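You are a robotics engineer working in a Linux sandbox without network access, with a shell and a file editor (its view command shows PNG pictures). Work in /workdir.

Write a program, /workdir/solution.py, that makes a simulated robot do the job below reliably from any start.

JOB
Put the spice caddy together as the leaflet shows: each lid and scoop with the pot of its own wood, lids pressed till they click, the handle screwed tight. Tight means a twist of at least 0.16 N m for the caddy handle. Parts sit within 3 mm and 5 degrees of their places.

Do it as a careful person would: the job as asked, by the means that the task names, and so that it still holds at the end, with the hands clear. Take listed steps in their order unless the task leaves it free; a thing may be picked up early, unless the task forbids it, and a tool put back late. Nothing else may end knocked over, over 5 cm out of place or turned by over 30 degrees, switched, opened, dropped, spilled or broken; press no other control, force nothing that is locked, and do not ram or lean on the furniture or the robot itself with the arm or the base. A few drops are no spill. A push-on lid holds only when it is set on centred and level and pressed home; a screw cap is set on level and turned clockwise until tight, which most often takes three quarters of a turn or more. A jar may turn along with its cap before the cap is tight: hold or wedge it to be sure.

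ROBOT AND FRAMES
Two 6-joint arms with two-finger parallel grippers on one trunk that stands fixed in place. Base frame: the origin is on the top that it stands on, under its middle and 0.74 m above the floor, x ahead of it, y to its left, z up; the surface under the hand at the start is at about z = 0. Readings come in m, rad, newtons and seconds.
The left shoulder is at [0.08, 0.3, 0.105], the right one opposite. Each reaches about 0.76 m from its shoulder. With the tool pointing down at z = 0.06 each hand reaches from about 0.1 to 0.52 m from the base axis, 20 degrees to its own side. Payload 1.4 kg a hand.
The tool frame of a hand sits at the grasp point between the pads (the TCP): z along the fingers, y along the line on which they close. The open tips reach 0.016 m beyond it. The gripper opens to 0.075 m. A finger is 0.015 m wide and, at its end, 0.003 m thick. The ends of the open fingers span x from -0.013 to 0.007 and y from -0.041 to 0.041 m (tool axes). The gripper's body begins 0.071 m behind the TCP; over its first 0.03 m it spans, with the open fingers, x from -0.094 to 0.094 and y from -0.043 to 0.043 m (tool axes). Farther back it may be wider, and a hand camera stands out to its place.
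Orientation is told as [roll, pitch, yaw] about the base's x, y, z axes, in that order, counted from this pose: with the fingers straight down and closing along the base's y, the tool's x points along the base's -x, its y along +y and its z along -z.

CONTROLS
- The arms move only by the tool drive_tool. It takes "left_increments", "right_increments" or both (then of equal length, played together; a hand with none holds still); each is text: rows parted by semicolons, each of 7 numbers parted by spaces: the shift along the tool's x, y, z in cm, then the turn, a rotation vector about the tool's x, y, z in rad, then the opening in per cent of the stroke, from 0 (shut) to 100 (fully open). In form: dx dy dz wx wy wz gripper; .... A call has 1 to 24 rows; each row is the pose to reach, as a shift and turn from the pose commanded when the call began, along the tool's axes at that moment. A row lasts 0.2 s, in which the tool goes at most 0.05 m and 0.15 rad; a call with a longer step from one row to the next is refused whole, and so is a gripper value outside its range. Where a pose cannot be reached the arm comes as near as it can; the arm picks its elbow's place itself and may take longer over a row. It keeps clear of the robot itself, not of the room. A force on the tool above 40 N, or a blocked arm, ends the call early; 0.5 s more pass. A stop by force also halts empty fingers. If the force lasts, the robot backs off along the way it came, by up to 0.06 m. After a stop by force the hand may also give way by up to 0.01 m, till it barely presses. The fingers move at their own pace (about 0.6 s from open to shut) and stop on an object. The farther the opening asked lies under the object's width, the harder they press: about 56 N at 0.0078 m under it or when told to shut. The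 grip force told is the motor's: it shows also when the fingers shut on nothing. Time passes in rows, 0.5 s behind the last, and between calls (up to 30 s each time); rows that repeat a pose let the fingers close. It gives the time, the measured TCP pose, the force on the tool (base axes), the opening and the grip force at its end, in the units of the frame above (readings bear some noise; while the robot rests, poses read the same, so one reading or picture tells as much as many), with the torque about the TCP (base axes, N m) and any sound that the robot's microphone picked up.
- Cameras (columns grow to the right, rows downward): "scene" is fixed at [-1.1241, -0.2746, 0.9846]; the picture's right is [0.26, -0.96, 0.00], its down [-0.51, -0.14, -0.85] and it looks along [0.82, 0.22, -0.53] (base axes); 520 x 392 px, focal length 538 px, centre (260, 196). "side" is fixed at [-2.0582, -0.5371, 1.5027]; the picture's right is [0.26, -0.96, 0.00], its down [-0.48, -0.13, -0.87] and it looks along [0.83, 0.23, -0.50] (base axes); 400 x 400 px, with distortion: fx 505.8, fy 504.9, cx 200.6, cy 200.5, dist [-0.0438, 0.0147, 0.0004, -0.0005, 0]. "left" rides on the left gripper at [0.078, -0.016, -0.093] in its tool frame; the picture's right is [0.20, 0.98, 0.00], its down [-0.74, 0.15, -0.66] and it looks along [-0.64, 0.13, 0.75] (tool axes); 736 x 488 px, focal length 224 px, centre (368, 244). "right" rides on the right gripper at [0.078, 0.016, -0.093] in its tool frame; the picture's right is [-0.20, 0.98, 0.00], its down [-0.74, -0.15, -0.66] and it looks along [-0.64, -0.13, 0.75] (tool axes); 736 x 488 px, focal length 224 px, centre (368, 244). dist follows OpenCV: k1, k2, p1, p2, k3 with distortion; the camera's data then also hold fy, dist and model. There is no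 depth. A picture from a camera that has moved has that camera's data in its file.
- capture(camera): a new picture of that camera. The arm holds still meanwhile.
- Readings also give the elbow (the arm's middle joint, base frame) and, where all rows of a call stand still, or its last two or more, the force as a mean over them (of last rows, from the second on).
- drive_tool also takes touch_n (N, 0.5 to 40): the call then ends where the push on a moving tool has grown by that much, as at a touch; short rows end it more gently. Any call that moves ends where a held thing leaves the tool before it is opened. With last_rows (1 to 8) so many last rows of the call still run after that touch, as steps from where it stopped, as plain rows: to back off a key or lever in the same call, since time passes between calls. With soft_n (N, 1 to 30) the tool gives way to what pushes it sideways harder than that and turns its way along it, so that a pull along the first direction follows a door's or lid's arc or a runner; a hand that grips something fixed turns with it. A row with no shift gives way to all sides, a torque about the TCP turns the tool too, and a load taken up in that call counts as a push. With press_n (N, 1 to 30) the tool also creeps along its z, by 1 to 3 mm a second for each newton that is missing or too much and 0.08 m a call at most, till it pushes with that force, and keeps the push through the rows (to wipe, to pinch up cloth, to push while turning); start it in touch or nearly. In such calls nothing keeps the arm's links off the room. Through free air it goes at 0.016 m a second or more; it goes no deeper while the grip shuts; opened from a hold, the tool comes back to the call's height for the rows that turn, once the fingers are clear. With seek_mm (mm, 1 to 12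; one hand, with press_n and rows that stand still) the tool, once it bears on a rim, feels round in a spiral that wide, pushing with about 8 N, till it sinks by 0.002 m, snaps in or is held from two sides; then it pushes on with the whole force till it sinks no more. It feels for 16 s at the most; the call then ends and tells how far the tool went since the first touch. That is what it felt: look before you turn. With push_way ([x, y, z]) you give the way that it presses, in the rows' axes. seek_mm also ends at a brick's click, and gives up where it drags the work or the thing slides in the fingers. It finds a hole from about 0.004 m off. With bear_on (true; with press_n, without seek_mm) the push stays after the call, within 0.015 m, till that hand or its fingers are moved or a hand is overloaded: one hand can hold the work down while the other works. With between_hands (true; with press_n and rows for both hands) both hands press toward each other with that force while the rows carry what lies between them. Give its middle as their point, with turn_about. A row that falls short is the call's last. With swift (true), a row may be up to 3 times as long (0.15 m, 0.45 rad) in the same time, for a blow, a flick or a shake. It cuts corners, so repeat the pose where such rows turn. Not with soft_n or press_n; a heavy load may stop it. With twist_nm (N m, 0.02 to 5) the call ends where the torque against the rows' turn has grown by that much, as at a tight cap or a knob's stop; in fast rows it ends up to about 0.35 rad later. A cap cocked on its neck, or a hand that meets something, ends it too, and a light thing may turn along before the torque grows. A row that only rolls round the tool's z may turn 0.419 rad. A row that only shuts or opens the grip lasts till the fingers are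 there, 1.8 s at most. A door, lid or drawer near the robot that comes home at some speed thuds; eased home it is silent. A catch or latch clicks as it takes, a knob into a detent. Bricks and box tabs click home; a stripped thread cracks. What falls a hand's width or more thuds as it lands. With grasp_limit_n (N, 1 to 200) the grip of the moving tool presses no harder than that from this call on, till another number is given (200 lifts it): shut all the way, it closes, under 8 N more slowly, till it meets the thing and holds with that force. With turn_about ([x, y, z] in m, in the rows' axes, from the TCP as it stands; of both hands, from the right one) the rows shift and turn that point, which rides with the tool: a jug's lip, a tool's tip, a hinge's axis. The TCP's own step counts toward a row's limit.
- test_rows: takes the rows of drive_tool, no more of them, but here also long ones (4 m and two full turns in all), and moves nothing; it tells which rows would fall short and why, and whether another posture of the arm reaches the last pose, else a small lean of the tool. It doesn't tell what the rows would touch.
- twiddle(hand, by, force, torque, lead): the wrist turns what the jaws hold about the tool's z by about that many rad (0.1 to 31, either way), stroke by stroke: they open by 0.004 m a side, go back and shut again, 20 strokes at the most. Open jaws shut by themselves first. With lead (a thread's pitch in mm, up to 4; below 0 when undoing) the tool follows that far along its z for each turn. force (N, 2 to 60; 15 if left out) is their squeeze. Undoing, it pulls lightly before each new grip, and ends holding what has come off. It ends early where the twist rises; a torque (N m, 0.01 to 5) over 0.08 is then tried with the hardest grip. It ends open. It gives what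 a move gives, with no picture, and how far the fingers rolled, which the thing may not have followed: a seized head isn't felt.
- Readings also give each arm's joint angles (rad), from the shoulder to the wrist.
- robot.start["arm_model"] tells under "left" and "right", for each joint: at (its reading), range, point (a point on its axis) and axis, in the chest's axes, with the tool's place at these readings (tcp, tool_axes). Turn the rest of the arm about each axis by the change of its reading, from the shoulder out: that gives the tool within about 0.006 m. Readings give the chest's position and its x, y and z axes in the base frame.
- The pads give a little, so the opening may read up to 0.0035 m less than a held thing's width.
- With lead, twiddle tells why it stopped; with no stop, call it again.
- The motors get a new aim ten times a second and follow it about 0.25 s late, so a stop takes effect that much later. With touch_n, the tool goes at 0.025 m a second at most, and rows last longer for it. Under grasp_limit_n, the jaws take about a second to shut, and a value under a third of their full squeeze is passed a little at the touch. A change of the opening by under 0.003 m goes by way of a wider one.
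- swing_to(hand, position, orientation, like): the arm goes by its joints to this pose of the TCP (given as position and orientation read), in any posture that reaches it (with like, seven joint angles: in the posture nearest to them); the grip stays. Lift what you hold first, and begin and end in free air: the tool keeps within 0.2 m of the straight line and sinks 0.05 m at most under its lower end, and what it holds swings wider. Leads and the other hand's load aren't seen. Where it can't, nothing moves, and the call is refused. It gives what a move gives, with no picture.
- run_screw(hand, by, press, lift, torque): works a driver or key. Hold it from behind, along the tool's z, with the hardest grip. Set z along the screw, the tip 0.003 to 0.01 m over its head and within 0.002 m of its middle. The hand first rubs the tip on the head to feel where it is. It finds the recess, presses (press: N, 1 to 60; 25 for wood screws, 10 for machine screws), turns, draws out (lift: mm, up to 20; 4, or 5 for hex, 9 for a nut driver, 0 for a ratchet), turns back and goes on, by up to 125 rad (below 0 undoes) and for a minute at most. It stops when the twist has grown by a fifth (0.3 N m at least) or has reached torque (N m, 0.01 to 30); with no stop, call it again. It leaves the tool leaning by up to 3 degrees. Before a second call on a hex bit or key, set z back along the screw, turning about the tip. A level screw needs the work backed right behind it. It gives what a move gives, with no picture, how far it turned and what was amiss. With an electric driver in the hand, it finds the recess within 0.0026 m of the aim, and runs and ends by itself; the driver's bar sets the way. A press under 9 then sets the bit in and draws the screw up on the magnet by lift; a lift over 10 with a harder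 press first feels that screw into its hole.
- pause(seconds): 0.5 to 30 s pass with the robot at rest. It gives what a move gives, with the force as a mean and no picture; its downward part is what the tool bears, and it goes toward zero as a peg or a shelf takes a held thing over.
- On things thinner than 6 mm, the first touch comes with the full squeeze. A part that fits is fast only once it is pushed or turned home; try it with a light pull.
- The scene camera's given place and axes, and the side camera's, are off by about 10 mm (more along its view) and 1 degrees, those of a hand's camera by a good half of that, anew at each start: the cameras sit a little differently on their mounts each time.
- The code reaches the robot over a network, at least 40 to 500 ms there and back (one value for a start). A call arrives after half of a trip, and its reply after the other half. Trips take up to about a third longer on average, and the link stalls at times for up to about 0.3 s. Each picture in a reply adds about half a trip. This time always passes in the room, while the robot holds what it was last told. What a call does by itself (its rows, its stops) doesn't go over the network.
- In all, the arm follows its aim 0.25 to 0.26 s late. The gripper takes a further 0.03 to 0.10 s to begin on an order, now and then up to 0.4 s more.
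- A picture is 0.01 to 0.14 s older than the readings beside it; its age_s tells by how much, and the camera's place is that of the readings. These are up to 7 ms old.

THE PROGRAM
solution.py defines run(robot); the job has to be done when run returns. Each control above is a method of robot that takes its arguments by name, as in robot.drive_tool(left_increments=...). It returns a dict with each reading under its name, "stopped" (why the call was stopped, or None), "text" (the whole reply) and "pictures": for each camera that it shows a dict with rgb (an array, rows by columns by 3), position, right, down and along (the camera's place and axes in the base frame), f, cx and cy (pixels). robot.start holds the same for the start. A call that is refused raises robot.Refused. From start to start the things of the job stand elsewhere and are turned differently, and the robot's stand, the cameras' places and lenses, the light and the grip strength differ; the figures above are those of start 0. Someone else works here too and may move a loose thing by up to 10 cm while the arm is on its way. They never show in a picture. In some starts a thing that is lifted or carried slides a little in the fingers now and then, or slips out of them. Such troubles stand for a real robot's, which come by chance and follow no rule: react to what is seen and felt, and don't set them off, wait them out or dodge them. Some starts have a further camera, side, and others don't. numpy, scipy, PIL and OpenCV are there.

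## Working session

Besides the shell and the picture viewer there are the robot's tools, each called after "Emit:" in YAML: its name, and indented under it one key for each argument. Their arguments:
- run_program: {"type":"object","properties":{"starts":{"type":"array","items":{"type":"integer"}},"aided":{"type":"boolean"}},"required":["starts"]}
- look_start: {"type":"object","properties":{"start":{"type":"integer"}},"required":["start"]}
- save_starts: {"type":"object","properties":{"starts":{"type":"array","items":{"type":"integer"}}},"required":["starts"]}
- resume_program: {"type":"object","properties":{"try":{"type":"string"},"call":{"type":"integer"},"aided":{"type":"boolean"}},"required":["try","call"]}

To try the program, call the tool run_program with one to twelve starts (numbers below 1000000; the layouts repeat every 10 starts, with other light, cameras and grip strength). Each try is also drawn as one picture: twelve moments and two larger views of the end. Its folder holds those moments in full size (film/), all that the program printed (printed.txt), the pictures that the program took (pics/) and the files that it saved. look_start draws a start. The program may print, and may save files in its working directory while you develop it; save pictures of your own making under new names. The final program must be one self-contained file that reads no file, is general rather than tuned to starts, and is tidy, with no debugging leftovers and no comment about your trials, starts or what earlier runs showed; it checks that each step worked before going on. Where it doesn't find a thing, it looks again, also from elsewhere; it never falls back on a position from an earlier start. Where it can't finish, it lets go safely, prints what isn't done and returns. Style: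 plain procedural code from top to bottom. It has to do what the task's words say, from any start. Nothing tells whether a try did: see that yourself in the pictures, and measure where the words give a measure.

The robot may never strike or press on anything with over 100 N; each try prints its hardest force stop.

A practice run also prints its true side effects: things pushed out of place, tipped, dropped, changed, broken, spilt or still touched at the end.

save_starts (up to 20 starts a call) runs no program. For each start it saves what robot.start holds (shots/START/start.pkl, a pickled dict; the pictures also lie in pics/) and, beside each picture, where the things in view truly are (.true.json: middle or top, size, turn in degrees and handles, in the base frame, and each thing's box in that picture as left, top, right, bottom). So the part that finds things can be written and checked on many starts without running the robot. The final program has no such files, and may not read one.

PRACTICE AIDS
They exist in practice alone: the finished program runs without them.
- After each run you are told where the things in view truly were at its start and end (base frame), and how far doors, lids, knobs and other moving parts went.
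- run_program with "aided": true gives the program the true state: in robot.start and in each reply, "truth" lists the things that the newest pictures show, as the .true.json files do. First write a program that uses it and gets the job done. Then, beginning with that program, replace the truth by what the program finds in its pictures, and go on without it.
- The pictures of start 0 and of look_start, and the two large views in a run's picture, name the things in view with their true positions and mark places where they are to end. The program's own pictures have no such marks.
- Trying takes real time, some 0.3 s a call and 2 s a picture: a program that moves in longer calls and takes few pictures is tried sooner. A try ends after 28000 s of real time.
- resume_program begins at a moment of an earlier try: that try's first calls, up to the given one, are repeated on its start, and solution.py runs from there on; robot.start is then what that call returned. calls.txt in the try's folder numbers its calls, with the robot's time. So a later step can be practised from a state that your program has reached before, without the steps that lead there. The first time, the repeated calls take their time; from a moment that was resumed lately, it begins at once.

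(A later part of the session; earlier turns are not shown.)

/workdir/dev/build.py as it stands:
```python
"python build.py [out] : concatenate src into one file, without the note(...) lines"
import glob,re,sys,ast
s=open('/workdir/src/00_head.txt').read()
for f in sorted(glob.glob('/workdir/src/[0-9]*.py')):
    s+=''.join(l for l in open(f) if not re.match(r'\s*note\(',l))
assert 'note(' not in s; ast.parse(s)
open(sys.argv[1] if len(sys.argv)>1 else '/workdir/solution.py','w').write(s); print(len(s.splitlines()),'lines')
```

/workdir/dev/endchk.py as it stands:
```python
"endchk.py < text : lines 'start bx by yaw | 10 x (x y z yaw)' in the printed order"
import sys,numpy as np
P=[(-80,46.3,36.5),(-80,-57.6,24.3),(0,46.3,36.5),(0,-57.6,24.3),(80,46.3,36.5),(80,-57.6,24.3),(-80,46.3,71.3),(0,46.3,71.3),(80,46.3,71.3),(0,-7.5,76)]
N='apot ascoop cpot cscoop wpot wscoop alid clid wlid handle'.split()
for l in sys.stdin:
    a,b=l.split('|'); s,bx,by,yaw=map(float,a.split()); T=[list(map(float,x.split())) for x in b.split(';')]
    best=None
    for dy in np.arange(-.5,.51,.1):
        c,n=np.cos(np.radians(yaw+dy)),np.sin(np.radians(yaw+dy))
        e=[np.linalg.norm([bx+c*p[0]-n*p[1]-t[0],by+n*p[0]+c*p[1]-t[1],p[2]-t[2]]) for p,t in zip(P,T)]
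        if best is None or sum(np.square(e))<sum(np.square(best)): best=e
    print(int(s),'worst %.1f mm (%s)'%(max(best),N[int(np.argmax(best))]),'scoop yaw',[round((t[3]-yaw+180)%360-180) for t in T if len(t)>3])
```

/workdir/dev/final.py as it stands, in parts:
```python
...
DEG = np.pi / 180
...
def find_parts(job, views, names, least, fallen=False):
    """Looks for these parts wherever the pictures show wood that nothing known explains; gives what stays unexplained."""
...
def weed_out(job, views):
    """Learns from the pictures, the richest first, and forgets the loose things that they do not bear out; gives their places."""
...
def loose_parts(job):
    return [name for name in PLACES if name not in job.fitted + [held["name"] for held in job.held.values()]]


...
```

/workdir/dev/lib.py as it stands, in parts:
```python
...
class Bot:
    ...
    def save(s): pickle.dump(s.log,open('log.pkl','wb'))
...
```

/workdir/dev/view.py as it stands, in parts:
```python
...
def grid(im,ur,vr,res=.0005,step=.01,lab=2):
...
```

View /workdir/dev/last232.png

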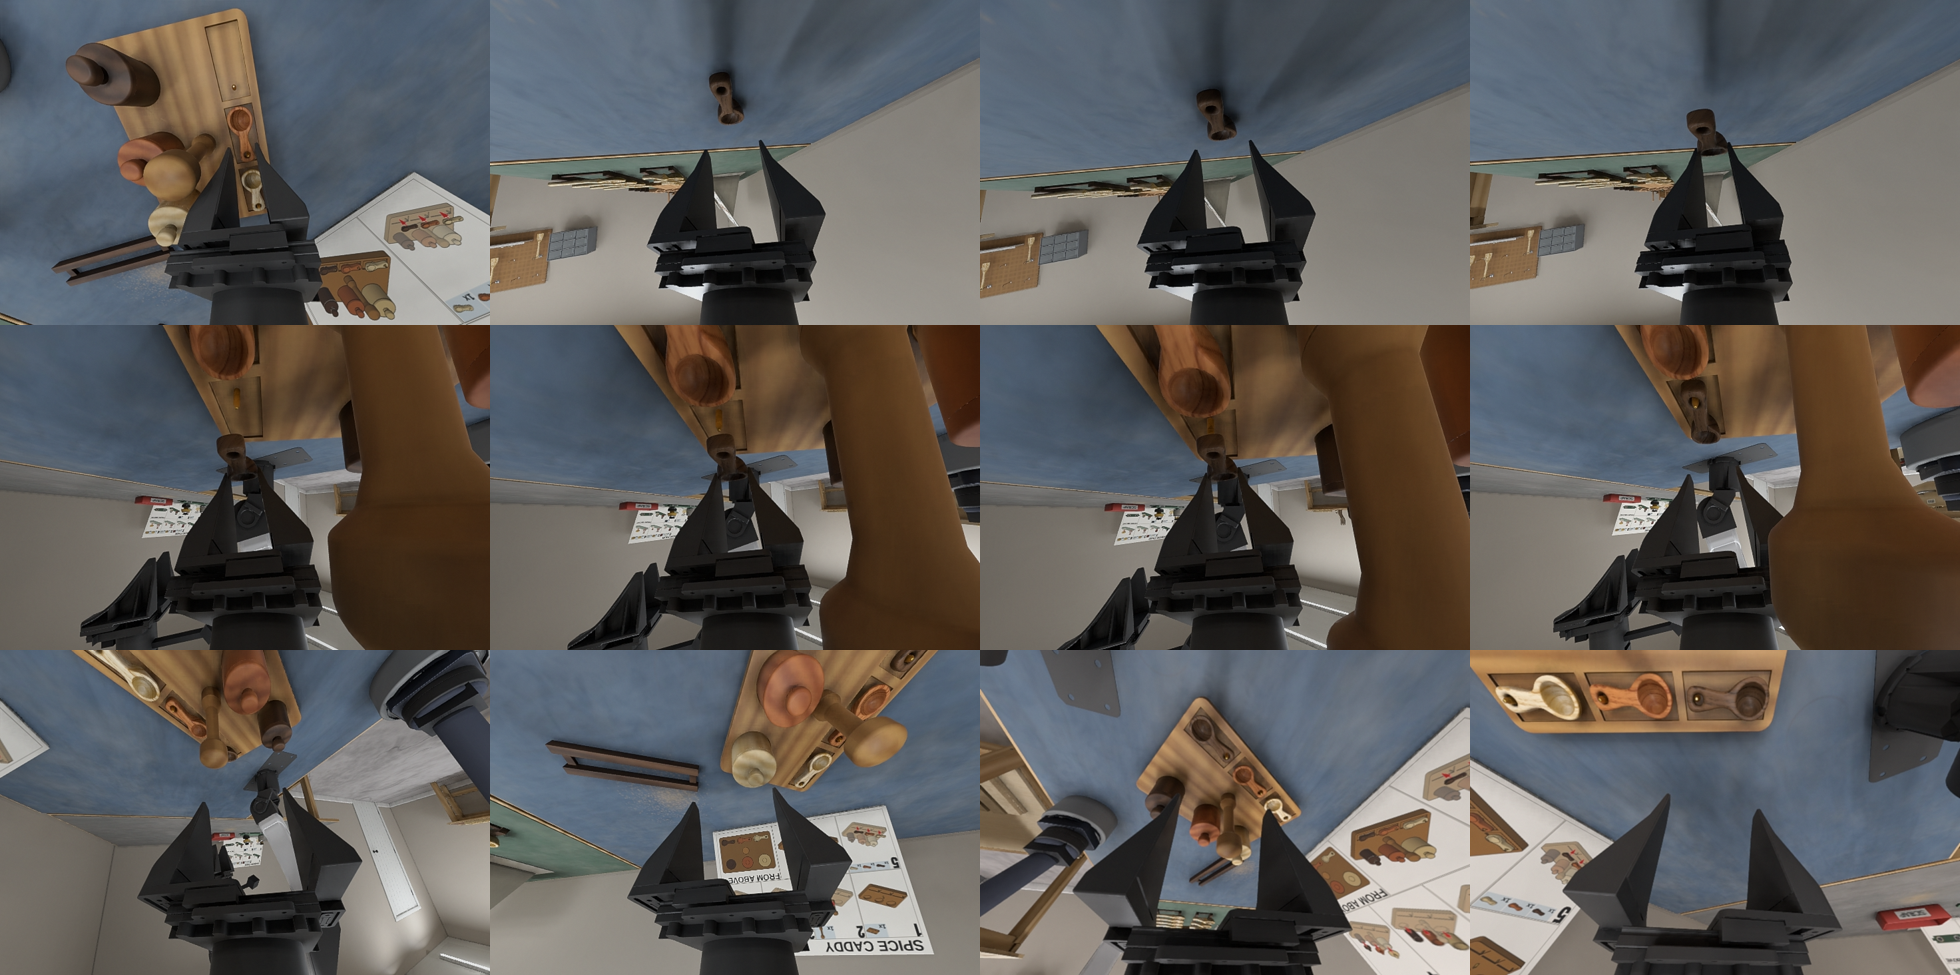

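```bash
cd /workdir; export OMP_NUM_THREADS=1; python - <<'E'
import glob
def sub(a,b):
    hits=[f for f in glob.glob('src/*') if a in open(f).read()]
    assert len(hits)==1,(a,hits)
    s=open(hits[0]).read(); assert s.count(a)==1; open(hits[0],'w').write(s.replace(a,b))
sub("unexplained = find_parts(job, views, loose_parts(job), least)","left_over = find_parts(job, views, loose_parts(job), least)")
sub("weed_out(job, views) + unexplained, []","weed_out(job, views) + left_over, []")
sub("# early fits, with few things known, may have been misleading","# the things now known pin the arms down afresh")
sub("""    aside, out, up, pitch, spin = (grid.ravel() for grid in np.meshgrid(
        [-0.35, 0, 0.35], np.arange(0.14, 0.63, 0.06), [0.1, 0.14, 0.19, 0.25] if "board" in job.poses else [0.21, 0.26], np.arange(0, 51, 10) * DEG, [-1.0, 0, 1.0]))
""","""    heights = [0.1, 0.14, 0.19, 0.25] if "board" in job.poses else [0.21, 0.26]
    aside, out, up, pitch, spin = (grid.ravel() for grid in np.meshgrid(
        [-0.35, 0, 0.35], np.arange(0.14, 0.63, 0.06), heights, np.arange(0, 51, 10) * DEG, [-1.0, 0, 1.0]))
""")
E
python dev/build.py; diff dev/final.py solution.py; python -m py_compile solution.py && echo compiles; python -m pyflakes solution.py 2>&1 | head; grep -nE "open\(|truth|pickle|note\(|start [0-9]|trial" solution.py | head -20; awk '{ if (length>135) print FNR": "length }' solution.py; sed -n 1,30p solution.py
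```

```text
1999 lines
1288a1289
>     heights = [0.1, 0.14, 0.19, 0.25] if "board" in job.poses else [0.21, 0.26]
1290c1291
<         [-0.35, 0, 0.35], np.arange(0.14, 0.63, 0.06), [0.1, 0.14, 0.19, 0.25] if "board" in job.poses else [0.21, 0.26], np.arange(0, 51, 10) * DEG, [-1.0, 0, 1.0]))
---
>         [-0.35, 0, 0.35], np.arange(0.14, 0.63, 0.06), heights, np.arange(0, 51, 10) * DEG, [-1.0, 0, 1.0]))
1389,1390c1390,1391
<         unexplained = find_parts(job, views, loose_parts(job), least)
<     for hand in SIDES:  # early fits, with few things known, may have been misleading
---
>         left_over = find_parts(job, views, loose_parts(job), least)
>     for hand in SIDES:  # the things now known pin the arms down afresh
1396c1397
<     points, visited = weed_out(job, views) + unexplained, []
---
>     points, visited = weed_out(job, views) + left_over, []
compiles
python3.13: No module named pyflakes
785:    trials = []
793:                trials.append((seen["count"] * seen["support"] ** 4, pose, view, seen))
796:    if trials:
797:        _, pose, view, seen = max(trials, key=lambda trial: trial[0])
801:    return bool(trials)
997:        best = max((try_part(job, blob, woods, name, fallen) for name in missing), key=lambda trial: trial["score"])
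264: 143
1381: 139
"""Puts the spice caddy together: the handle screwed on, then the pots, their lids and the scoops.

The hand cameras survey the table, and the known shapes of the things are fitted to the edges in
the pictures. The same fits tell how far the arms' readings are off. Each part is looked at again
before it is taken, in the fingers, over its place and after it is let go; a step that does not
work out is tried anew.
"""
from contextlib import suppress
from itertools import product
from types import SimpleNamespace

import cv2
import numpy as np
from scipy.spatial import ConvexHull
from scipy.spatial.distance import cdist
from scipy.spatial.transform import Rotation

MM = 0.001
DEG = np.pi / 180
UP = np.array([0.0, 0.0, 1.0])
inv = np.linalg.inv
norm = np.linalg.norm


# ---------------------------------------------------------------- poses as 4 x 4 matrices

def shift(x=0.0, y=0.0, z=0.0):
    pose = np.tile(np.eye(4), np.broadcast(x, y, z).shape + (1, 1))
    pose[..., 0, 3], pose[..., 1, 3], pose[..., 2, 3] = x, y, z
    return pose
```

Emit:
run_program:
  starts: [340,341,342,343,344,345,346,347,348,349]

```text
start 340: the program ran to its end; ended at 864 s after 518 calls; force stops 0; side effects: none; picture: runs/043_start340/film.png
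truly, at the start (base frame, m): caddy board middle [0.321, 0.187, 0.017], turned 35.0 degrees; ash spice pot middle [0.747, 0.225, 0.025], turned 57.0 degrees; ash spice scoop middle [0.139, -0.11, 0.021], turned 76.0 degrees; cherry spice pot middle [0.604, 0.258, 0.025], turned 50.0 degrees; cherry spice scoop middle [0.134, 0.094, 0.007], turned 5.0 degrees; walnut spice pot middle [0.513, 0.339, 0.025], turned -159.0 degrees; walnut spice scoop middle [0.248, -0.056, 0.014], turned -103.0 degrees; ash pot lid middle [0.301, -0.2, 0.016], turned -40.0 degrees; cherry pot lid middle [0.492, 0.119, 0.016], turned -145.0 degrees; walnut pot lid middle [-0.037, -0.131, 0.016], turned 59.0 degrees; caddy handle middle [0.778, 0.316, 0.056], turned 139.0 degrees; scoop rest middle [0.187, -0.065, 0.007], turned -131.0 degrees; leaflet middle [0.571, -0.075, 0.133], turned -134.0 degrees
truly, at the end (base frame, m): caddy board middle [0.319, 0.188, 0.017], turned 35.0 degrees; ash spice pot middle [0.227, 0.18, 0.036], turned -13.0 degrees; ash spice scoop middle [0.287, 0.096, 0.024], turned 36.0 degrees; cherry spice pot middle [0.292, 0.226, 0.036], turned 9.0 degrees; cherry spice scoop middle [0.352, 0.141, 0.024], turned 36.0 degrees; walnut spice pot middle [0.358, 0.272, 0.036], turned -169.0 degrees; walnut spice scoop middle [0.418, 0.187, 0.024], turned 35.0 degrees; ash pot lid middle [0.227, 0.18, 0.071], turned 5.0 degrees; cherry pot lid middle [0.292, 0.226, 0.071], turned 170.0 degrees; walnut pot lid middle [0.358, 0.272, 0.071], turned -1.0 degrees; caddy handle middle [0.323, 0.182, 0.076], turned 129.0 degrees; scoop rest middle [0.187, -0.065, 0.007], turned -131.0 degrees; oiled scoop middle [-0.143, -0.413, 0.024], turned -45.0 degrees
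The caddy is put together.

start 341: the program ran to its end; ended at 915 s after 489 calls; force stops 0; side effects: none; picture: runs/043_start341/film.png
truly, at the start (base frame, m): caddy board middle [0.357, 0.199, 0.017], turned -91.0 degrees; ash spice pot middle [0.333, 0.426, 0.025], turned 156.0 degrees; ash spice scoop middle [0.17, -0.025, 0.007], turned -119.0 degrees; cherry spice pot middle [0.16, 0.487, 0.025], turned -161.0 degrees; cherry spice scoop middle [0.285, -0.256, 0.007], turned 140.0 degrees; walnut spice pot middle [0.215, 0.631, 0.025], turned 115.0 degrees; walnut spice scoop middle [0.223, 0.132, 0.007], turned 122.0 degrees; ash pot lid middle [0.564, -0.063, 0.016], turned -101.0 degrees; cherry pot lid middle [0.384, 0.013, 0.016], turned 116.0 degrees; walnut pot lid middle [0.488, -0.27, 0.016], turned -142.0 degrees; caddy handle middle [0.385, 0.544, 0.056], turned -165.0 degrees; leaflet middle [0.571, 0.304, 0.133], turned -92.0 degrees; oiled scoop middle [0.341, -0.543, 0.024], turned 0.0 degrees; scoop rest middle [0.266, -0.08, 0.007], turned -90.0 degrees; oiled spoon middle [0.158, -0.531, 0.02], turned 0.0 degrees; oiled scoop middle [0.341, -0.634, 0.024], turned 0.0 degrees
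truly, at the end (base frame, m): caddy board middle [0.359, 0.199, 0.017], turned -91.0 degrees; ash spice pot middle [0.407, 0.278, 0.036], turned 125.0 degrees; ash spice scoop middle [0.302, 0.279, 0.024], turned -92.0 degrees; cherry spice pot middle [0.405, 0.199, 0.036], turned -176.0 degrees; cherry spice scoop middle [0.301, 0.201, 0.024], turned -91.0 degrees; walnut spice pot middle [0.404, 0.118, 0.036], turned 21.0 degrees; walnut spice scoop middle [0.3, 0.121, 0.024], turned -91.0 degrees; ash pot lid middle [0.407, 0.278, 0.071], turned -72.0 degrees; cherry pot lid middle [0.405, 0.199, 0.071], turned -167.0 degrees; walnut pot lid middle [0.404, 0.118, 0.071], turned -20.0 degrees; caddy handle middle [0.351, 0.199, 0.076], turned 150.0 degrees; oiled spoon middle [0.158, -0.531, 0.02], turned 0.0 degrees; oiled scoop middle [0.341, -0.543, 0.024], turned 0.0 degrees; oiled spoon middle [0.158, -0.6, 0.02], turned 0.0 degrees; oiled spoon rest middle [0.162, -0.635, 0.007], turned -90.0 degrees; scoop rest middle [0.266, -0.08, 0.007], turned -90.0 degrees
Trying again: the walnut lid cannot be put down as it is held.
Trying again: the walnut lid cannot be put down as it is held.
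Trying again: the cherry scoop is not where it was.
The caddy is put together.

start 342: the program ran to its end; ended at 839 s after 457 calls; force stops 0; side effects: none; picture: runs/043_start342/film.png
truly, at the start (base frame, m): caddy board middle [0.253, 0.122, 0.017], turned 153.0 degrees; ash spice pot middle [0.352, 0.512, 0.025], turned -99.0 degrees; ash spice scoop middle [0.185, -0.263, 0.007], turned 20.0 degrees; cherry spice pot middle [0.316, 0.341, 0.025], turned 3.0 degrees; cherry spice scoop middle [0.175, -0.204, 0.007], turned -178.0 degrees; walnut spice pot middle [0.452, 0.354, 0.025], turned -175.0 degrees; walnut spice scoop middle [0.492, -0.306, 0.007], turned -71.0 degrees; ash pot lid middle [0.348, -0.342, 0.016], turned 21.0 degrees; cherry pot lid middle [0.454, -0.044, 0.016], turned -133.0 degrees; walnut pot lid middle [0.447, -0.171, 0.016], turned 19.0 degrees; caddy handle middle [0.262, 0.48, 0.056], turned 7.0 degrees; scoop rest middle [0.293, -0.158, 0.007], turned -115.0 degrees; leaflet middle [0.611, 0.113, 0.133], turned -89.0 degrees; oiled scoop middle [0.341, -0.643, 0.024], turned 0.0 degrees; oiled spoon middle [0.158, -0.631, 0.02], turned 0.0 degrees
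truly, at the end (base frame, m): caddy board middle [0.257, 0.123, 0.017], turned 149.0 degrees; ash spice pot middle [0.302, 0.041, 0.036], turned -174.0 degrees; ash spice scoop middle [0.356, 0.131, 0.024], turned 149.0 degrees; cherry spice pot middle [0.233, 0.082, 0.036], turned -74.0 degrees; cherry spice scoop middle [0.286, 0.173, 0.024], turned 150.0 degrees; walnut spice pot middle [0.164, 0.124, 0.036], turned 124.0 degrees; walnut spice scoop middle [0.217, 0.213, 0.024], turned 149.0 degrees; ash pot lid middle [0.302, 0.041, 0.071], turned 96.0 degrees; cherry pot lid middle [0.233, 0.082, 0.071], turned -103.0 degrees; walnut pot lid middle [0.164, 0.124, 0.071], turned 79.0 degrees; caddy handle middle [0.261, 0.129, 0.076], turned -64.0 degrees; scoop rest middle [0.293, -0.158, 0.007], turned -115.0 degrees; oiled spoon middle [0.158, -0.631, 0.02], turned 0.0 degrees; oiled scoop middle [0.341, -0.643, 0.024], turned 0.0 degrees; oiled spoon middle [0.158, -0.7, 0.02], turned 0.0 degrees; oiled spoon rest middle [0.162, -0.735, 0.007], turned -90.0 degrees
The caddy is put together.

start 343: the program ran to its end; ended at 777 s after 482 calls; force stops 0; side effects: none; picture: runs/043_start343/film.png
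truly, at the start (base frame, m): caddy board middle [0.458, 0.194, 0.017], turned -68.0 degrees; ash spice pot middle [0.677, 0.343, 0.025], turned -96.0 degrees; ash spice scoop middle [0.222, -0.102, 0.007], turned 117.0 degrees; cherry spice pot middle [0.728, 0.218, 0.025], turned 29.0 degrees; cherry spice scoop middle [0.344, -0.03, 0.007], turned -28.0 degrees; walnut spice pot middle [0.473, 0.446, 0.025], turned 28.0 degrees; walnut spice scoop middle [0.248, 0.136, 0.007], turned -7.0 degrees; ash pot lid middle [-0.001, -0.125, 0.016], turned -52.0 degrees; cherry pot lid middle [0.098, 0.091, 0.016], turned -71.0 degrees; walnut pot lid middle [0.256, -0.188, 0.016], turned 132.0 degrees; caddy handle middle [0.591, 0.485, 0.056], turned -29.0 degrees; scoop rest middle [0.131, -0.032, 0.007], turned -135.0 degrees; leaflet middle [0.596, -0.038, 0.133], turned -135.0 degrees
truly, at the end (base frame, m): caddy board middle [0.462, 0.194, 0.017], turned -69.0 degrees; ash spice pot middle [0.477, 0.286, 0.036], turned -103.0 degrees; ash spice scoop middle [0.381, 0.248, 0.024], turned -69.0 degrees; cherry spice pot middle [0.506, 0.211, 0.036], turned -131.0 degrees; cherry spice scoop middle [0.409, 0.175, 0.024], turned -69.0 degrees; walnut spice pot middle [0.533, 0.137, 0.036], turned 4.0 degrees; walnut spice scoop middle [0.437, 0.099, 0.024], turned -69.0 degrees; ash pot lid middle [0.477, 0.286, 0.071], turned 129.0 degrees; cherry pot lid middle [0.506, 0.211, 0.071], turned 33.0 degrees; walnut pot lid middle [0.533, 0.137, 0.071], turned -168.0 degrees; caddy handle middle [0.455, 0.192, 0.076], turned -68.0 degrees; scoop rest middle [0.131, -0.032, 0.007], turned -135.0 degrees; oiled scoop middle [-0.143, -0.413, 0.024], turned -45.0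 degrees
The caddy is put together.

start 344: the program ran to its end; ended at 814 s after 464 calls; force stops 0; side effects: none; picture: runs/043_start344/film.png
truly, at the start (base frame, m): caddy board middle [0.378, 0.251, 0.017], turned -88.0 degrees; ash spice pot middle [0.379, 0.466, 0.025], turned 27.0 degrees; ash spice scoop middle [0.455, -0.253, 0.007], turned 118.0 degrees; cherry spice pot middle [0.529, 0.523, 0.025], turned -146.0 degrees; cherry spice scoop middle [0.213, 0.116, 0.007], turned 179.0 degrees; walnut spice pot middle [0.216, 0.24, 0.025], turned -170.0 degrees; walnut spice scoop middle [0.359, -0.176, 0.007], turned -99.0 degrees; ash pot lid middle [0.44, -0.147, 0.016], turned 146.0 degrees; cherry pot lid middle [0.424, 0.003, 0.016], turned -40.0 degrees; walnut pot lid middle [0.075, -0.082, 0.016], turned -30.0 degrees; caddy handle middle [0.254, 0.432, 0.056], turned 166.0 degrees; oiled scoop middle [0.341, -0.543, 0.024], turned 0.0 degrees; scoop rest middle [0.266, -0.08, 0.007], turned -90.0 degrees; oiled spoon middle [0.158, -0.531, 0.02], turned 0.0 degrees; oiled scoop middle [0.341, -0.634, 0.024], turned 0.0 degrees; oiled scoop rest middle [0.336, -0.635, 0.007], turned -90.0 degrees
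truly, at the end (base frame, m): caddy board middle [0.379, 0.251, 0.017], turned -89.0 degrees; ash spice pot middle [0.423, 0.333, 0.036], turned -47.0 degrees; ash spice scoop middle [0.32, 0.329, 0.024], turned -88.0 degrees; cherry spice pot middle [0.425, 0.253, 0.036], turned -115.0 degrees; cherry spice scoop middle [0.323, 0.251, 0.024], turned -88.0 degrees; walnut spice pot middle [0.428, 0.173, 0.036], turned -140.0 degrees; walnut spice scoop middle [0.324, 0.171, 0.024], turned -88.0 degrees; ash pot lid middle [0.423, 0.333, 0.071], turned -155.0 degrees; cherry pot lid middle [0.425, 0.253, 0.071], turned 35.0 degrees; walnut pot lid middle [0.428, 0.173, 0.071], turned -59.0 degrees; caddy handle middle [0.372, 0.251, 0.076], turned 122.0 degrees; oiled spoon middle [0.158, -0.531, 0.02], turned 0.0 degrees; oiled scoop middle [0.341, -0.543, 0.024], turned 0.0 degrees; oiled spoon middle [0.158, -0.6, 0.02], turned 0.0 degrees; oiled spoon rest middle [0.162, -0.635, 0.007], turned -90.0 degrees; scoop rest middle [0.266, -0.08, 0.007], turned -90.0 degrees
The caddy is put together.

start 345: the program ran to its end; ended at 720 s after 448 calls; force stops 0; side effects: none; picture: runs/043_start345/film.png
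truly, at the start (base frame, m): caddy board middle [0.383, 0.206, 0.017], turned 102.0 degrees; ash spice pot middle [0.283, 0.549, 0.025], turned 169.0 degrees; ash spice scoop middle [0.416, -0.243, 0.007], turned -36.0 degrees; cherry spice pot middle [0.217, 0.422, 0.025], turned 103.0 degrees; cherry spice scoop middle [0.277, 0.016, 0.007], turned -167.0 degrees; walnut spice pot middle [0.506, 0.478, 0.025], turned -23.0 degrees; ash pot lid middle [0.162, -0.012, 0.016], turned -130.0 degrees; cherry pot lid middle [0.431, 0.002, 0.016], turned 93.0 degrees; walnut pot lid middle [0.423, -0.099, 0.016], turned 11.0 degrees; caddy handle middle [0.228, 0.314, 0.056], turned 77.0 degrees; scoop rest middle [0.321, -0.111, 0.007], turned -89.0 degrees; oiled scoop middle [0.341, -0.543, 0.024], turned 0.0 degrees; oiled spoon middle [0.158, -0.531, 0.02], turned 0.0 degrees; oiled scoop middle [0.341, -0.634, 0.024], turned 0.0 degrees; oiled scoop rest middle [0.336, -0.635, 0.007], turned -90.0 degrees; oiled spoon middle [0.158, -0.6, 0.02], turned 0.0 degrees
truly, at the end (base frame, m): caddy board middle [0.382, 0.205, 0.017], turned 102.0 degrees; ash spice pot middle [0.353, 0.118, 0.036], turned 121.0 degrees; ash spice scoop middle [0.454, 0.139, 0.024], turned 103.0 degrees; cherry spice pot middle [0.337, 0.196, 0.036], turned -47.0 degrees; cherry spice scoop middle [0.438, 0.216, 0.024], turned 102.0 degrees; walnut spice pot middle [0.321, 0.274, 0.036], turned -13.0 degrees; walnut spice scoop middle [0.423, 0.296, 0.024], turned 102.0 degrees; ash pot lid middle [0.353, 0.118, 0.071], turned -85.0 degrees; cherry pot lid middle [0.337, 0.196, 0.071], turned 138.0 degrees; walnut pot lid middle [0.321, 0.274, 0.071], turned 56.0 degrees; caddy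 handle middle [0.39, 0.206, 0.076], turned 13.0 degrees; oiled spoon middle [0.158, -0.531, 0.02], turned 0.0 degrees; oiled scoop middle [0.341, -0.543, 0.024], turned 0.0 degrees; oiled spoon middle [0.158, -0.6, 0.02], turned 0.0 degrees; scoop rest middle [0.321, -0.111, 0.007], turned -89.0 degrees; oiled spoon rest middle [0.162, -0.635, 0.007], turned -90.0 degrees
Trying again: the left arm was stopped: stopped in row 5 (left hand): the held thing left the tool; the commanded pose is now the measured one.
The caddy is put together.

start 346: the program ran to its end; ended at 715 s after 450 calls; force stops 0; side effects: none; picture: runs/043_start346/film.png
truly, at the start (base frame, m): caddy board middle [0.266, 0.211, 0.017], turned -21.0 degrees; ash spice pot middle [0.307, 0.491, 0.025], turned 151.0 degrees; ash spice scoop middle [0.12, -0.046, 0.007], turned -8.0 degrees; cherry spice pot middle [0.398, 0.544, 0.025], turned -101.0 degrees; cherry spice scoop middle [0.142, -0.127, 0.007], turned -164.0 degrees; walnut spice pot middle [0.277, 0.393, 0.025], turned -106.0 degrees; walnut spice scoop middle [0.195, 0.023, 0.007], turned 48.0 degrees; ash pot lid middle [0.335, -0.315, 0.016], turned -18.0 degrees; cherry pot lid middle [0.358, -0.152, 0.016], turned -47.0 degrees; walnut pot lid middle [0.475, -0.152, 0.016], turned 1.0 degrees; caddy handle middle [0.164, 0.492, 0.056], turned -53.0 degrees; leaflet middle [0.531, 0.139, 0.133], turned -89.0 degrees; scoop rest middle [0.226, -0.11, 0.007], turned -85.0 degrees; oiled scoop middle [0.291, -0.593, 0.024], turned 0.0 degrees; oiled spoon middle [0.108, -0.581, 0.02], turned 0.0 degrees; oiled scoop middle [0.291, -0.684, 0.024], turned 0.0 degrees
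truly, at the end (base frame, m): caddy board middle [0.267, 0.212, 0.017], turned -22.0 degrees; ash spice pot middle [0.21, 0.284, 0.036], turned 160.0 degrees; ash spice scoop middle [0.171, 0.187, 0.024], turned -22.0 degrees; cherry spice pot middle [0.284, 0.255, 0.036], turned 72.0 degrees; cherry spice scoop middle [0.246, 0.16, 0.024], turned -21.0 degrees; walnut spice pot middle [0.359, 0.225, 0.036], turned -143.0 degrees; walnut spice scoop middle [0.321, 0.129, 0.024], turned -22.0 degrees; ash pot lid middle [0.21, 0.284, 0.071], turned 118.0 degrees; cherry pot lid middle [0.284, 0.255, 0.071], turned -61.0 degrees; walnut pot lid middle [0.359, 0.225, 0.071], turned 76.0 degrees; caddy handle middle [0.264, 0.205, 0.076], turned -150.0 degrees; oiled scoop middle [0.291, -0.593, 0.024], turned 0.0 degrees; oiled spoon middle [0.108, -0.581, 0.02], turned 0.0 degrees; scoop rest middle [0.226, -0.11, 0.007], turned -85.0 degrees; oiled spoon middle [0.108, -0.65, 0.02], turned 0.0 degrees; oiled scoop middle [0.291, -0.684, 0.024], turned 0.0 degrees
The caddy is put together.

start 347: the program ran to its end; ended at 790 s after 483 calls; force stops 0; side effects: none; picture: runs/043_start347/film.png
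truly, at the start (base frame, m): caddy board middle [0.332, 0.231, 0.017], turned -93.0 degrees; ash spice pot middle [0.352, 0.689, 0.025], turned 32.0 degrees; ash spice scoop middle [0.493, -0.194, 0.007], turned -43.0 degrees; cherry spice pot middle [0.454, 0.43, 0.025], turned 52.0 degrees; cherry spice scoop middle [0.186, 0.035, 0.007], turned -180.0 degrees; walnut spice pot middle [0.261, 0.423, 0.025], turned -1.0 degrees; walnut spice scoop middle [0.197, -0.181, 0.007], turned -165.0 degrees; ash pot lid middle [0.572, -0.058, 0.016], turned -165.0 degrees; cherry pot lid middle [0.189, 0.098, 0.016], turned 176.0 degrees; walnut pot lid middle [0.378, 0.027, 0.016], turned -66.0 degrees; caddy handle middle [0.162, 0.234, 0.056], turned 94.0 degrees; leaflet middle [0.607, 0.248, 0.133], turned -91.0 degrees; oiled scoop middle [0.341, -0.543, 0.024], turned 0.0 degrees; scoop rest middle [0.266, -0.08, 0.007], turned -90.0 degrees; oiled spoon middle [0.158, -0.531, 0.02], turned 0.0 degrees; oiled scoop middle [0.341, -0.634, 0.024], turned 0.0 degrees
truly, at the end (base frame, m): caddy board middle [0.332, 0.233, 0.017], turned -93.0 degrees; ash spice pot middle [0.382, 0.31, 0.036], turned -24.0 degrees; ash spice scoop middle [0.279, 0.314, 0.024], turned -93.0 degrees; cherry spice pot middle [0.378, 0.23, 0.036], turned -176.0 degrees; cherry spice scoop middle [0.275, 0.234, 0.024], turned -92.0 degrees; walnut spice pot middle [0.374, 0.151, 0.036], turned -124.0 degrees; walnut spice scoop middle [0.27, 0.154, 0.024], turned -93.0 degrees; ash pot lid middle [0.382, 0.31, 0.071], turned -45.0 degrees; cherry pot lid middle [0.378, 0.23, 0.071], turned -95.0 degrees; walnut pot lid middle [0.374, 0.151, 0.071], turned -50.0 degrees; caddy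 handle middle [0.324, 0.233, 0.076], turned 79.0 degrees; oiled spoon middle [0.158, -0.531, 0.02], turned 0.0 degrees; oiled scoop middle [0.341, -0.543, 0.024], turned 0.0 degrees; oiled spoon middle [0.158, -0.6, 0.02], turned 0.0 degrees; oiled spoon rest middle [0.162, -0.635, 0.007], turned -90.0 degrees; oiled scoop middle [0.341, -0.634, 0.024], turned 0.0 degrees
Trying again: the ash pot is not where it was.
The caddy is put together.

start 348: the program ran to its end; ended at 876 s after 478 calls; force stops 0; side effects: none; picture: runs/043_start348/film.png
truly, at the start (base frame, m): caddy board middle [0.392, 0.144, 0.017], turned -142.0 degrees; ash spice pot middle [0.679, 0.351, 0.025], turned -57.0 degrees; ash spice scoop middle [0.319, -0.067, 0.007], turned 55.0 degrees; cherry spice pot middle [0.39, 0.386, 0.025], turned 97.0 degrees; cherry spice scoop middle [0.26, -0.212, 0.007], turned 39.0 degrees; walnut spice pot middle [0.573, 0.259, 0.025], turned 167.0 degrees; walnut spice scoop middle [0.092, -0.112, 0.017], turned 153.0 degrees; ash pot lid middle [0.039, 0.144, 0.016], turned -108.0 degrees; cherry pot lid middle [0.228, -0.09, 0.016], turned -136.0 degrees; walnut pot lid middle [0.263, 0.259, 0.016], turned -83.0 degrees; caddy handle middle [0.518, 0.5, 0.056], turned -124.0 degrees; scoop rest middle [0.12, -0.055, 0.007], turned -150.0 degrees; leaflet middle [0.547, -0.066, 0.133], turned -129.0 degrees
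truly, at the end (base frame, m): caddy board middle [0.392, 0.142, 0.017], turned -142.0 degrees; ash spice pot middle [0.483, 0.155, 0.036], turned -98.0 degrees; ash spice scoop middle [0.419, 0.236, 0.024], turned -141.0 degrees; cherry spice pot middle [0.42, 0.105, 0.036], turned 58.0 degrees; cherry spice scoop middle [0.355, 0.187, 0.024], turned -142.0 degrees; walnut spice pot middle [0.357, 0.056, 0.036], turned 131.0 degrees; walnut spice scoop middle [0.293, 0.138, 0.024], turned -141.0 degrees; ash pot lid middle [0.483, 0.155, 0.071], turned -93.0 degrees; cherry pot lid middle [0.42, 0.105, 0.071], turned -91.0 degrees; walnut pot lid middle [0.357, 0.056, 0.071], turned -100.0 degrees; caddy handle middle [0.387, 0.148, 0.076], turned -160.0 degrees; scoop rest middle [0.12, -0.055, 0.007], turned -150.0 degrees; oiled scoop middle [-0.143, -0.413, 0.024], turned -45.0 degrees; leaflet middle [0.547, -0.066, 0.133], turned -129.0 degrees
Trying again: the ash pot is not where it was.
The caddy is put together.

start 349: the program ran to its end; ended at 860 s after 461 calls; force stops 0; side effects: none; picture: runs/043_start349/film.png
truly, at the start (base frame, m): caddy board middle [0.239, 0.179, 0.017], turned 94.0 degrees; ash spice pot middle [0.221, 0.443, 0.025], turned 81.0 degrees; ash spice scoop middle [0.423, -0.329, 0.007], turned -162.0 degrees; cherry spice pot middle [0.548, 0.397, 0.025], turned -94.0 degrees; cherry spice scoop middle [0.312, -0.328, 0.007], turned 12.0 degrees; walnut spice pot middle [0.419, 0.33, 0.025], turned -78.0 degrees; walnut spice scoop middle [0.186, -0.15, 0.007], turned 18.0 degrees; ash pot lid middle [0.156, -0.033, 0.016], turned 167.0 degrees; cherry pot lid middle [0.414, 0.082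, 0.016], turned 12.0 degrees; walnut pot lid middle [0.337, -0.129, 0.016], turned 95.0 degrees; caddy handle middle [0.492, 0.473, 0.056], turned 19.0 degrees; scoop rest middle [0.266, -0.18, 0.007], turned -90.0 degrees; oiled scoop middle [0.341, -0.643, 0.024], turned 0.0 degrees; oiled spoon middle [0.158, -0.631, 0.02], turned 0.0 degrees; leaflet middle [0.6, 0.079, 0.133], turned -92.0 degrees
truly, at the end (base frame, m): caddy board middle [0.238, 0.178, 0.017], turned 94.0 degrees; ash spice pot middle [0.197, 0.095, 0.036], turned -20.0 degrees; ash spice scoop middle [0.301, 0.103, 0.024], turned 95.0 degrees; cherry spice pot middle [0.191, 0.174, 0.036], turned -106.0 degrees; cherry spice scoop middle [0.295, 0.182, 0.024], turned 95.0 degrees; walnut spice pot middle [0.186, 0.254, 0.036], turned 14.0 degrees; walnut spice scoop middle [0.29, 0.262, 0.024], turned 94.0 degrees; ash pot lid middle [0.197, 0.095, 0.071], turned -177.0 degrees; cherry pot lid middle [0.191, 0.174, 0.071], turned 42.0 degrees; walnut pot lid middle [0.186, 0.254, 0.071], turned 140.0 degrees; caddy handle middle [0.245, 0.178, 0.076], turned -36.0 degrees; scoop rest middle [0.266, -0.18, 0.007], turned -90.0 degrees; oiled spoon middle [0.158, -0.631, 0.02], turned 0.0 degrees; oiled scoop middle [0.341, -0.643, 0.024], turned 0.0 degrees; oiled spoon middle [0.158, -0.7, 0.02], turned 0.0 degrees; oiled spoon rest middle [0.162, -0.735, 0.007], turned -90.0 degrees
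The caddy is put together.
```

```bash
cd /workdir; export OMP_NUM_THREADS=1; cmp solution.py runs/043_start340/solution.py && echo "same file as tried"; cp solution.py dev/final.py; python dev/endchk.py <<'E'
340 319 188 35|227 180 36;287 96 24 36;292 226 36;352 141 24 36;358 272 36;418 187 24 35;227 180 71;292 226 71;358 272 71;323 182 76
341 359 199 -91|407 278 36;302 279 24 -92;405 199 36;301 201 24 -91;404 118 36;300 121 24 -91;407 278 71;405 199 71;404 118 71;351 199 76
342 257 123 149|302 41 36;356 131 24 149;233 82 36;286 173 24 150;164 124 36;217 213 24 149;302 41 71;233 82 71;164 124 71;261 129 76
343 462 194 -69|477 286 36;381 248 24 -69;506 211 36;409 175 24 -69;533 137 36;437 99 24 -69;477 286 71;506 211 71;533 137 71;455 192 76
344 379 251 -89|423 333 36;320 329 24 -88;425 253 36;323 251 24 -88;428 173 36;324 171 24 -88;423 333 71;425 253 71;428 173 71;372 251 76
345 382 205 102|353 118 36;454 139 24 103;337 196 36;438 216 24 102;321 274 36;423 296 24 102;353 118 71;337 196 71;321 274 71;390 206 76
346 267 212 -22|210 284 36;171 187 24 -22;284 255 36;246 160 24 -21;359 225 36;321 129 24 -22;210 284 71;284 255 71;359 225 71;264 205 76
347 332 233 -93|382 310 36;279 314 24 -93;378 230 36;275 234 24 -92;374 151 36;270 154 24 -93;382 310 71;378 230 71;374 151 71;324 233 76
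348 392 142 -142|483 155 36;419 236 24 -141;420 105 36;355 187 24 -142;357 56 36;293 138 24 -141;483 155 71;420 105 71;357 56 71;387 148 76
349 238 178 94|197 95 36;301 103 24 95;191 174 36;295 182 24 95;186 254 36;290 262 24 94;197 95 71;191 174 71;186 254 71;245 178 76
E
grep -n -iE "left the tool|stopped" runs/043_start345/calls.txt | head; head -3 runs/043_start345/calls.txt; python - <<'E'
from PIL import Image, ImageDraw
import glob,re,os
fs=sorted(glob.glob('runs/043_start345/pics/*.png'),key=lambda f:int(os.path.basename(f).split('_')[0]))
print(len(fs),[os.path.basename(f)[:-4] for f in fs])
fs=fs[14:62]
W=Image.new('RGB',(8*245,6*163))
for k,f in enumerate(fs):
    im=Image.open(f).convert('RGB').resize((245,163)); ImageDraw.Draw(im).text((2,2),os.path.basename(f)[:-4],fill=(255,255,0)); W.paste(im,(k%8*245,k//8*163))
W.save('dev/seq345.png')
E
```

```text
same file as tried
340 worst 1.2 mm (ascoop) scoop yaw [1, 1, 0]
341 worst 1.3 mm (ascoop) scoop yaw [-1, 0, 0]
342 worst 1.4 mm (apot) scoop yaw [0, 1, 0]
343 worst 1.8 mm (cscoop) scoop yaw [0, 0, 0]
344 worst 2.2 mm (cscoop) scoop yaw [1, 1, 1]
345 worst 1.3 mm (wscoop) scoop yaw [1, 0, 0]
346 worst 1.6 mm (cscoop) scoop yaw [0, 1, 0]
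347 worst 2.0 mm (wscoop) scoop yaw [0, 1, 0]
348 worst 1.5 mm (cscoop) scoop yaw [1, 0, 1]
349 worst 1.2 mm (cpot) scoop yaw [1, 1, 0]
1 2.5 s drive_tool
2 3.6 s drive_tool
3 4.6 s drive_tool
83 ['000_scene', '000_left', '000_right', '000_side', '007_left', '009_left', '012_left', '014_left', '017_left', '019_left', '021_right', '024_right', '026_right', '029_right', '033_left', '037_left', '044_left', '047_left', '050_left', '206_left', '208_left', '212_left', '218_left', '221_left', '224_left', '232_left', '235_left', '238_left', '244_left', '248_left', '251_left', '259_left', '262_left', '265_left', '271_left', '273_left', '277_left', '285_left', '287_left', '290_left', '297_left', '299_left', '302_left', '314_left', '316_left', '319_left', '327_left', '329_left', '332_left', '342_left', '345_left', '348_left', '355_left', '357_left', '360_left', '371_left', '374_right', '377_right', '384_right', '386_right', '396_left', '399_left', '406_left', '408_left', '411_left', '420_left', '422_left', '425_left', '431_left', '435_left', '438_left', '446_left', '449_left', '452_left', '463_left', '465_left', '468_left', '474_left', '477_left', '481_left', '489_left', '491_left', '493_left']
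```

View /workdir/dev/seq345.png

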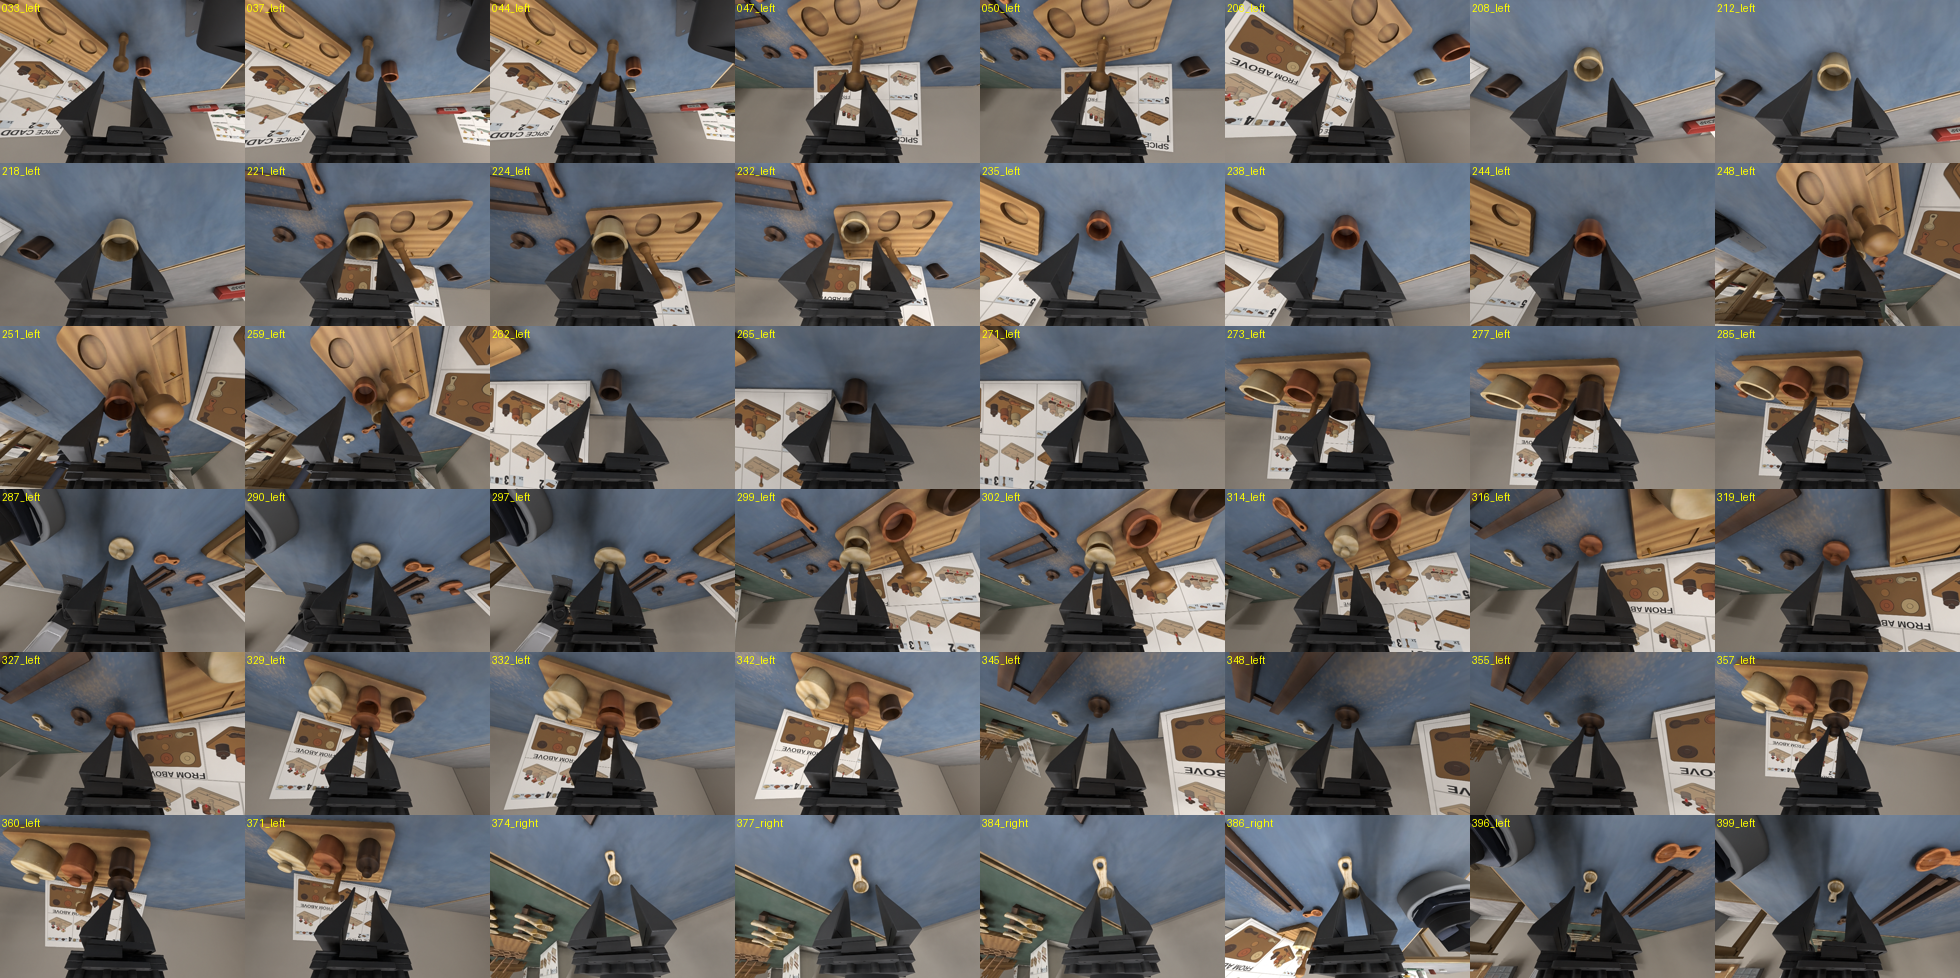

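View /workdir/runs/043_start341/film.png

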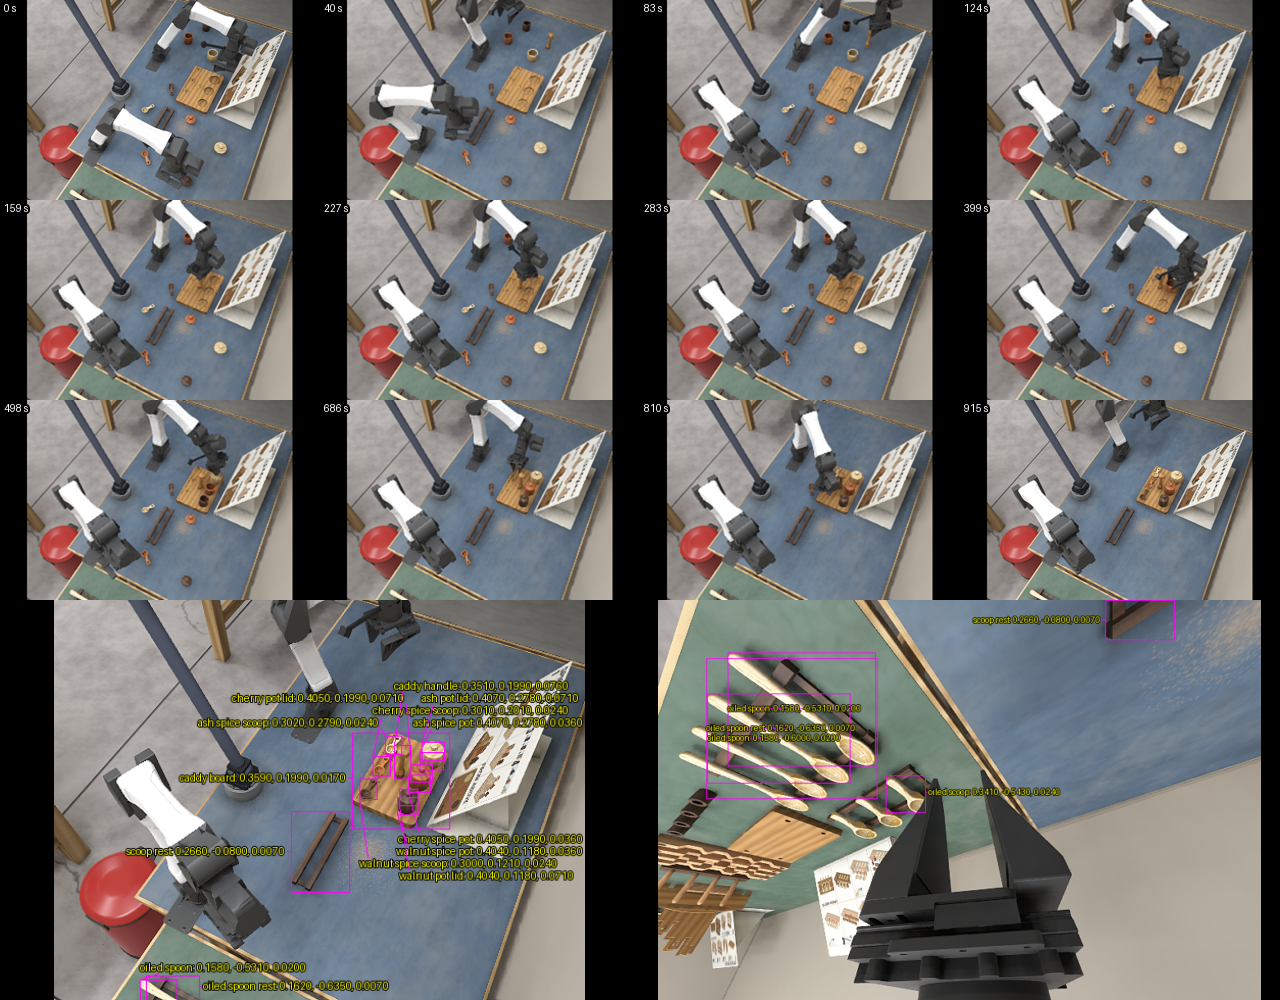

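```bash
cd /workdir; python - <<'E'
from PIL import Image, ImageDraw
import glob,re,os
fs=sorted(glob.glob('runs/043_start345/pics/*.png'),key=lambda f:int(os.path.basename(f).split('_')[0]))[62:]
W=Image.new('RGB',(6*320,4*212))
for k,f in enumerate(fs):
    im=Image.open(f).convert('RGB').resize((320,212)); ImageDraw.Draw(im).text((2,2),os.path.basename(f)[:-4],fill=(255,255,0)); W.paste(im,(k%6*320,k//6*212))
W.save('dev/seq345b.png')
E
cmp solution.py runs/043_start349/solution.py && echo final-in-place
```

```text
final-in-place
```

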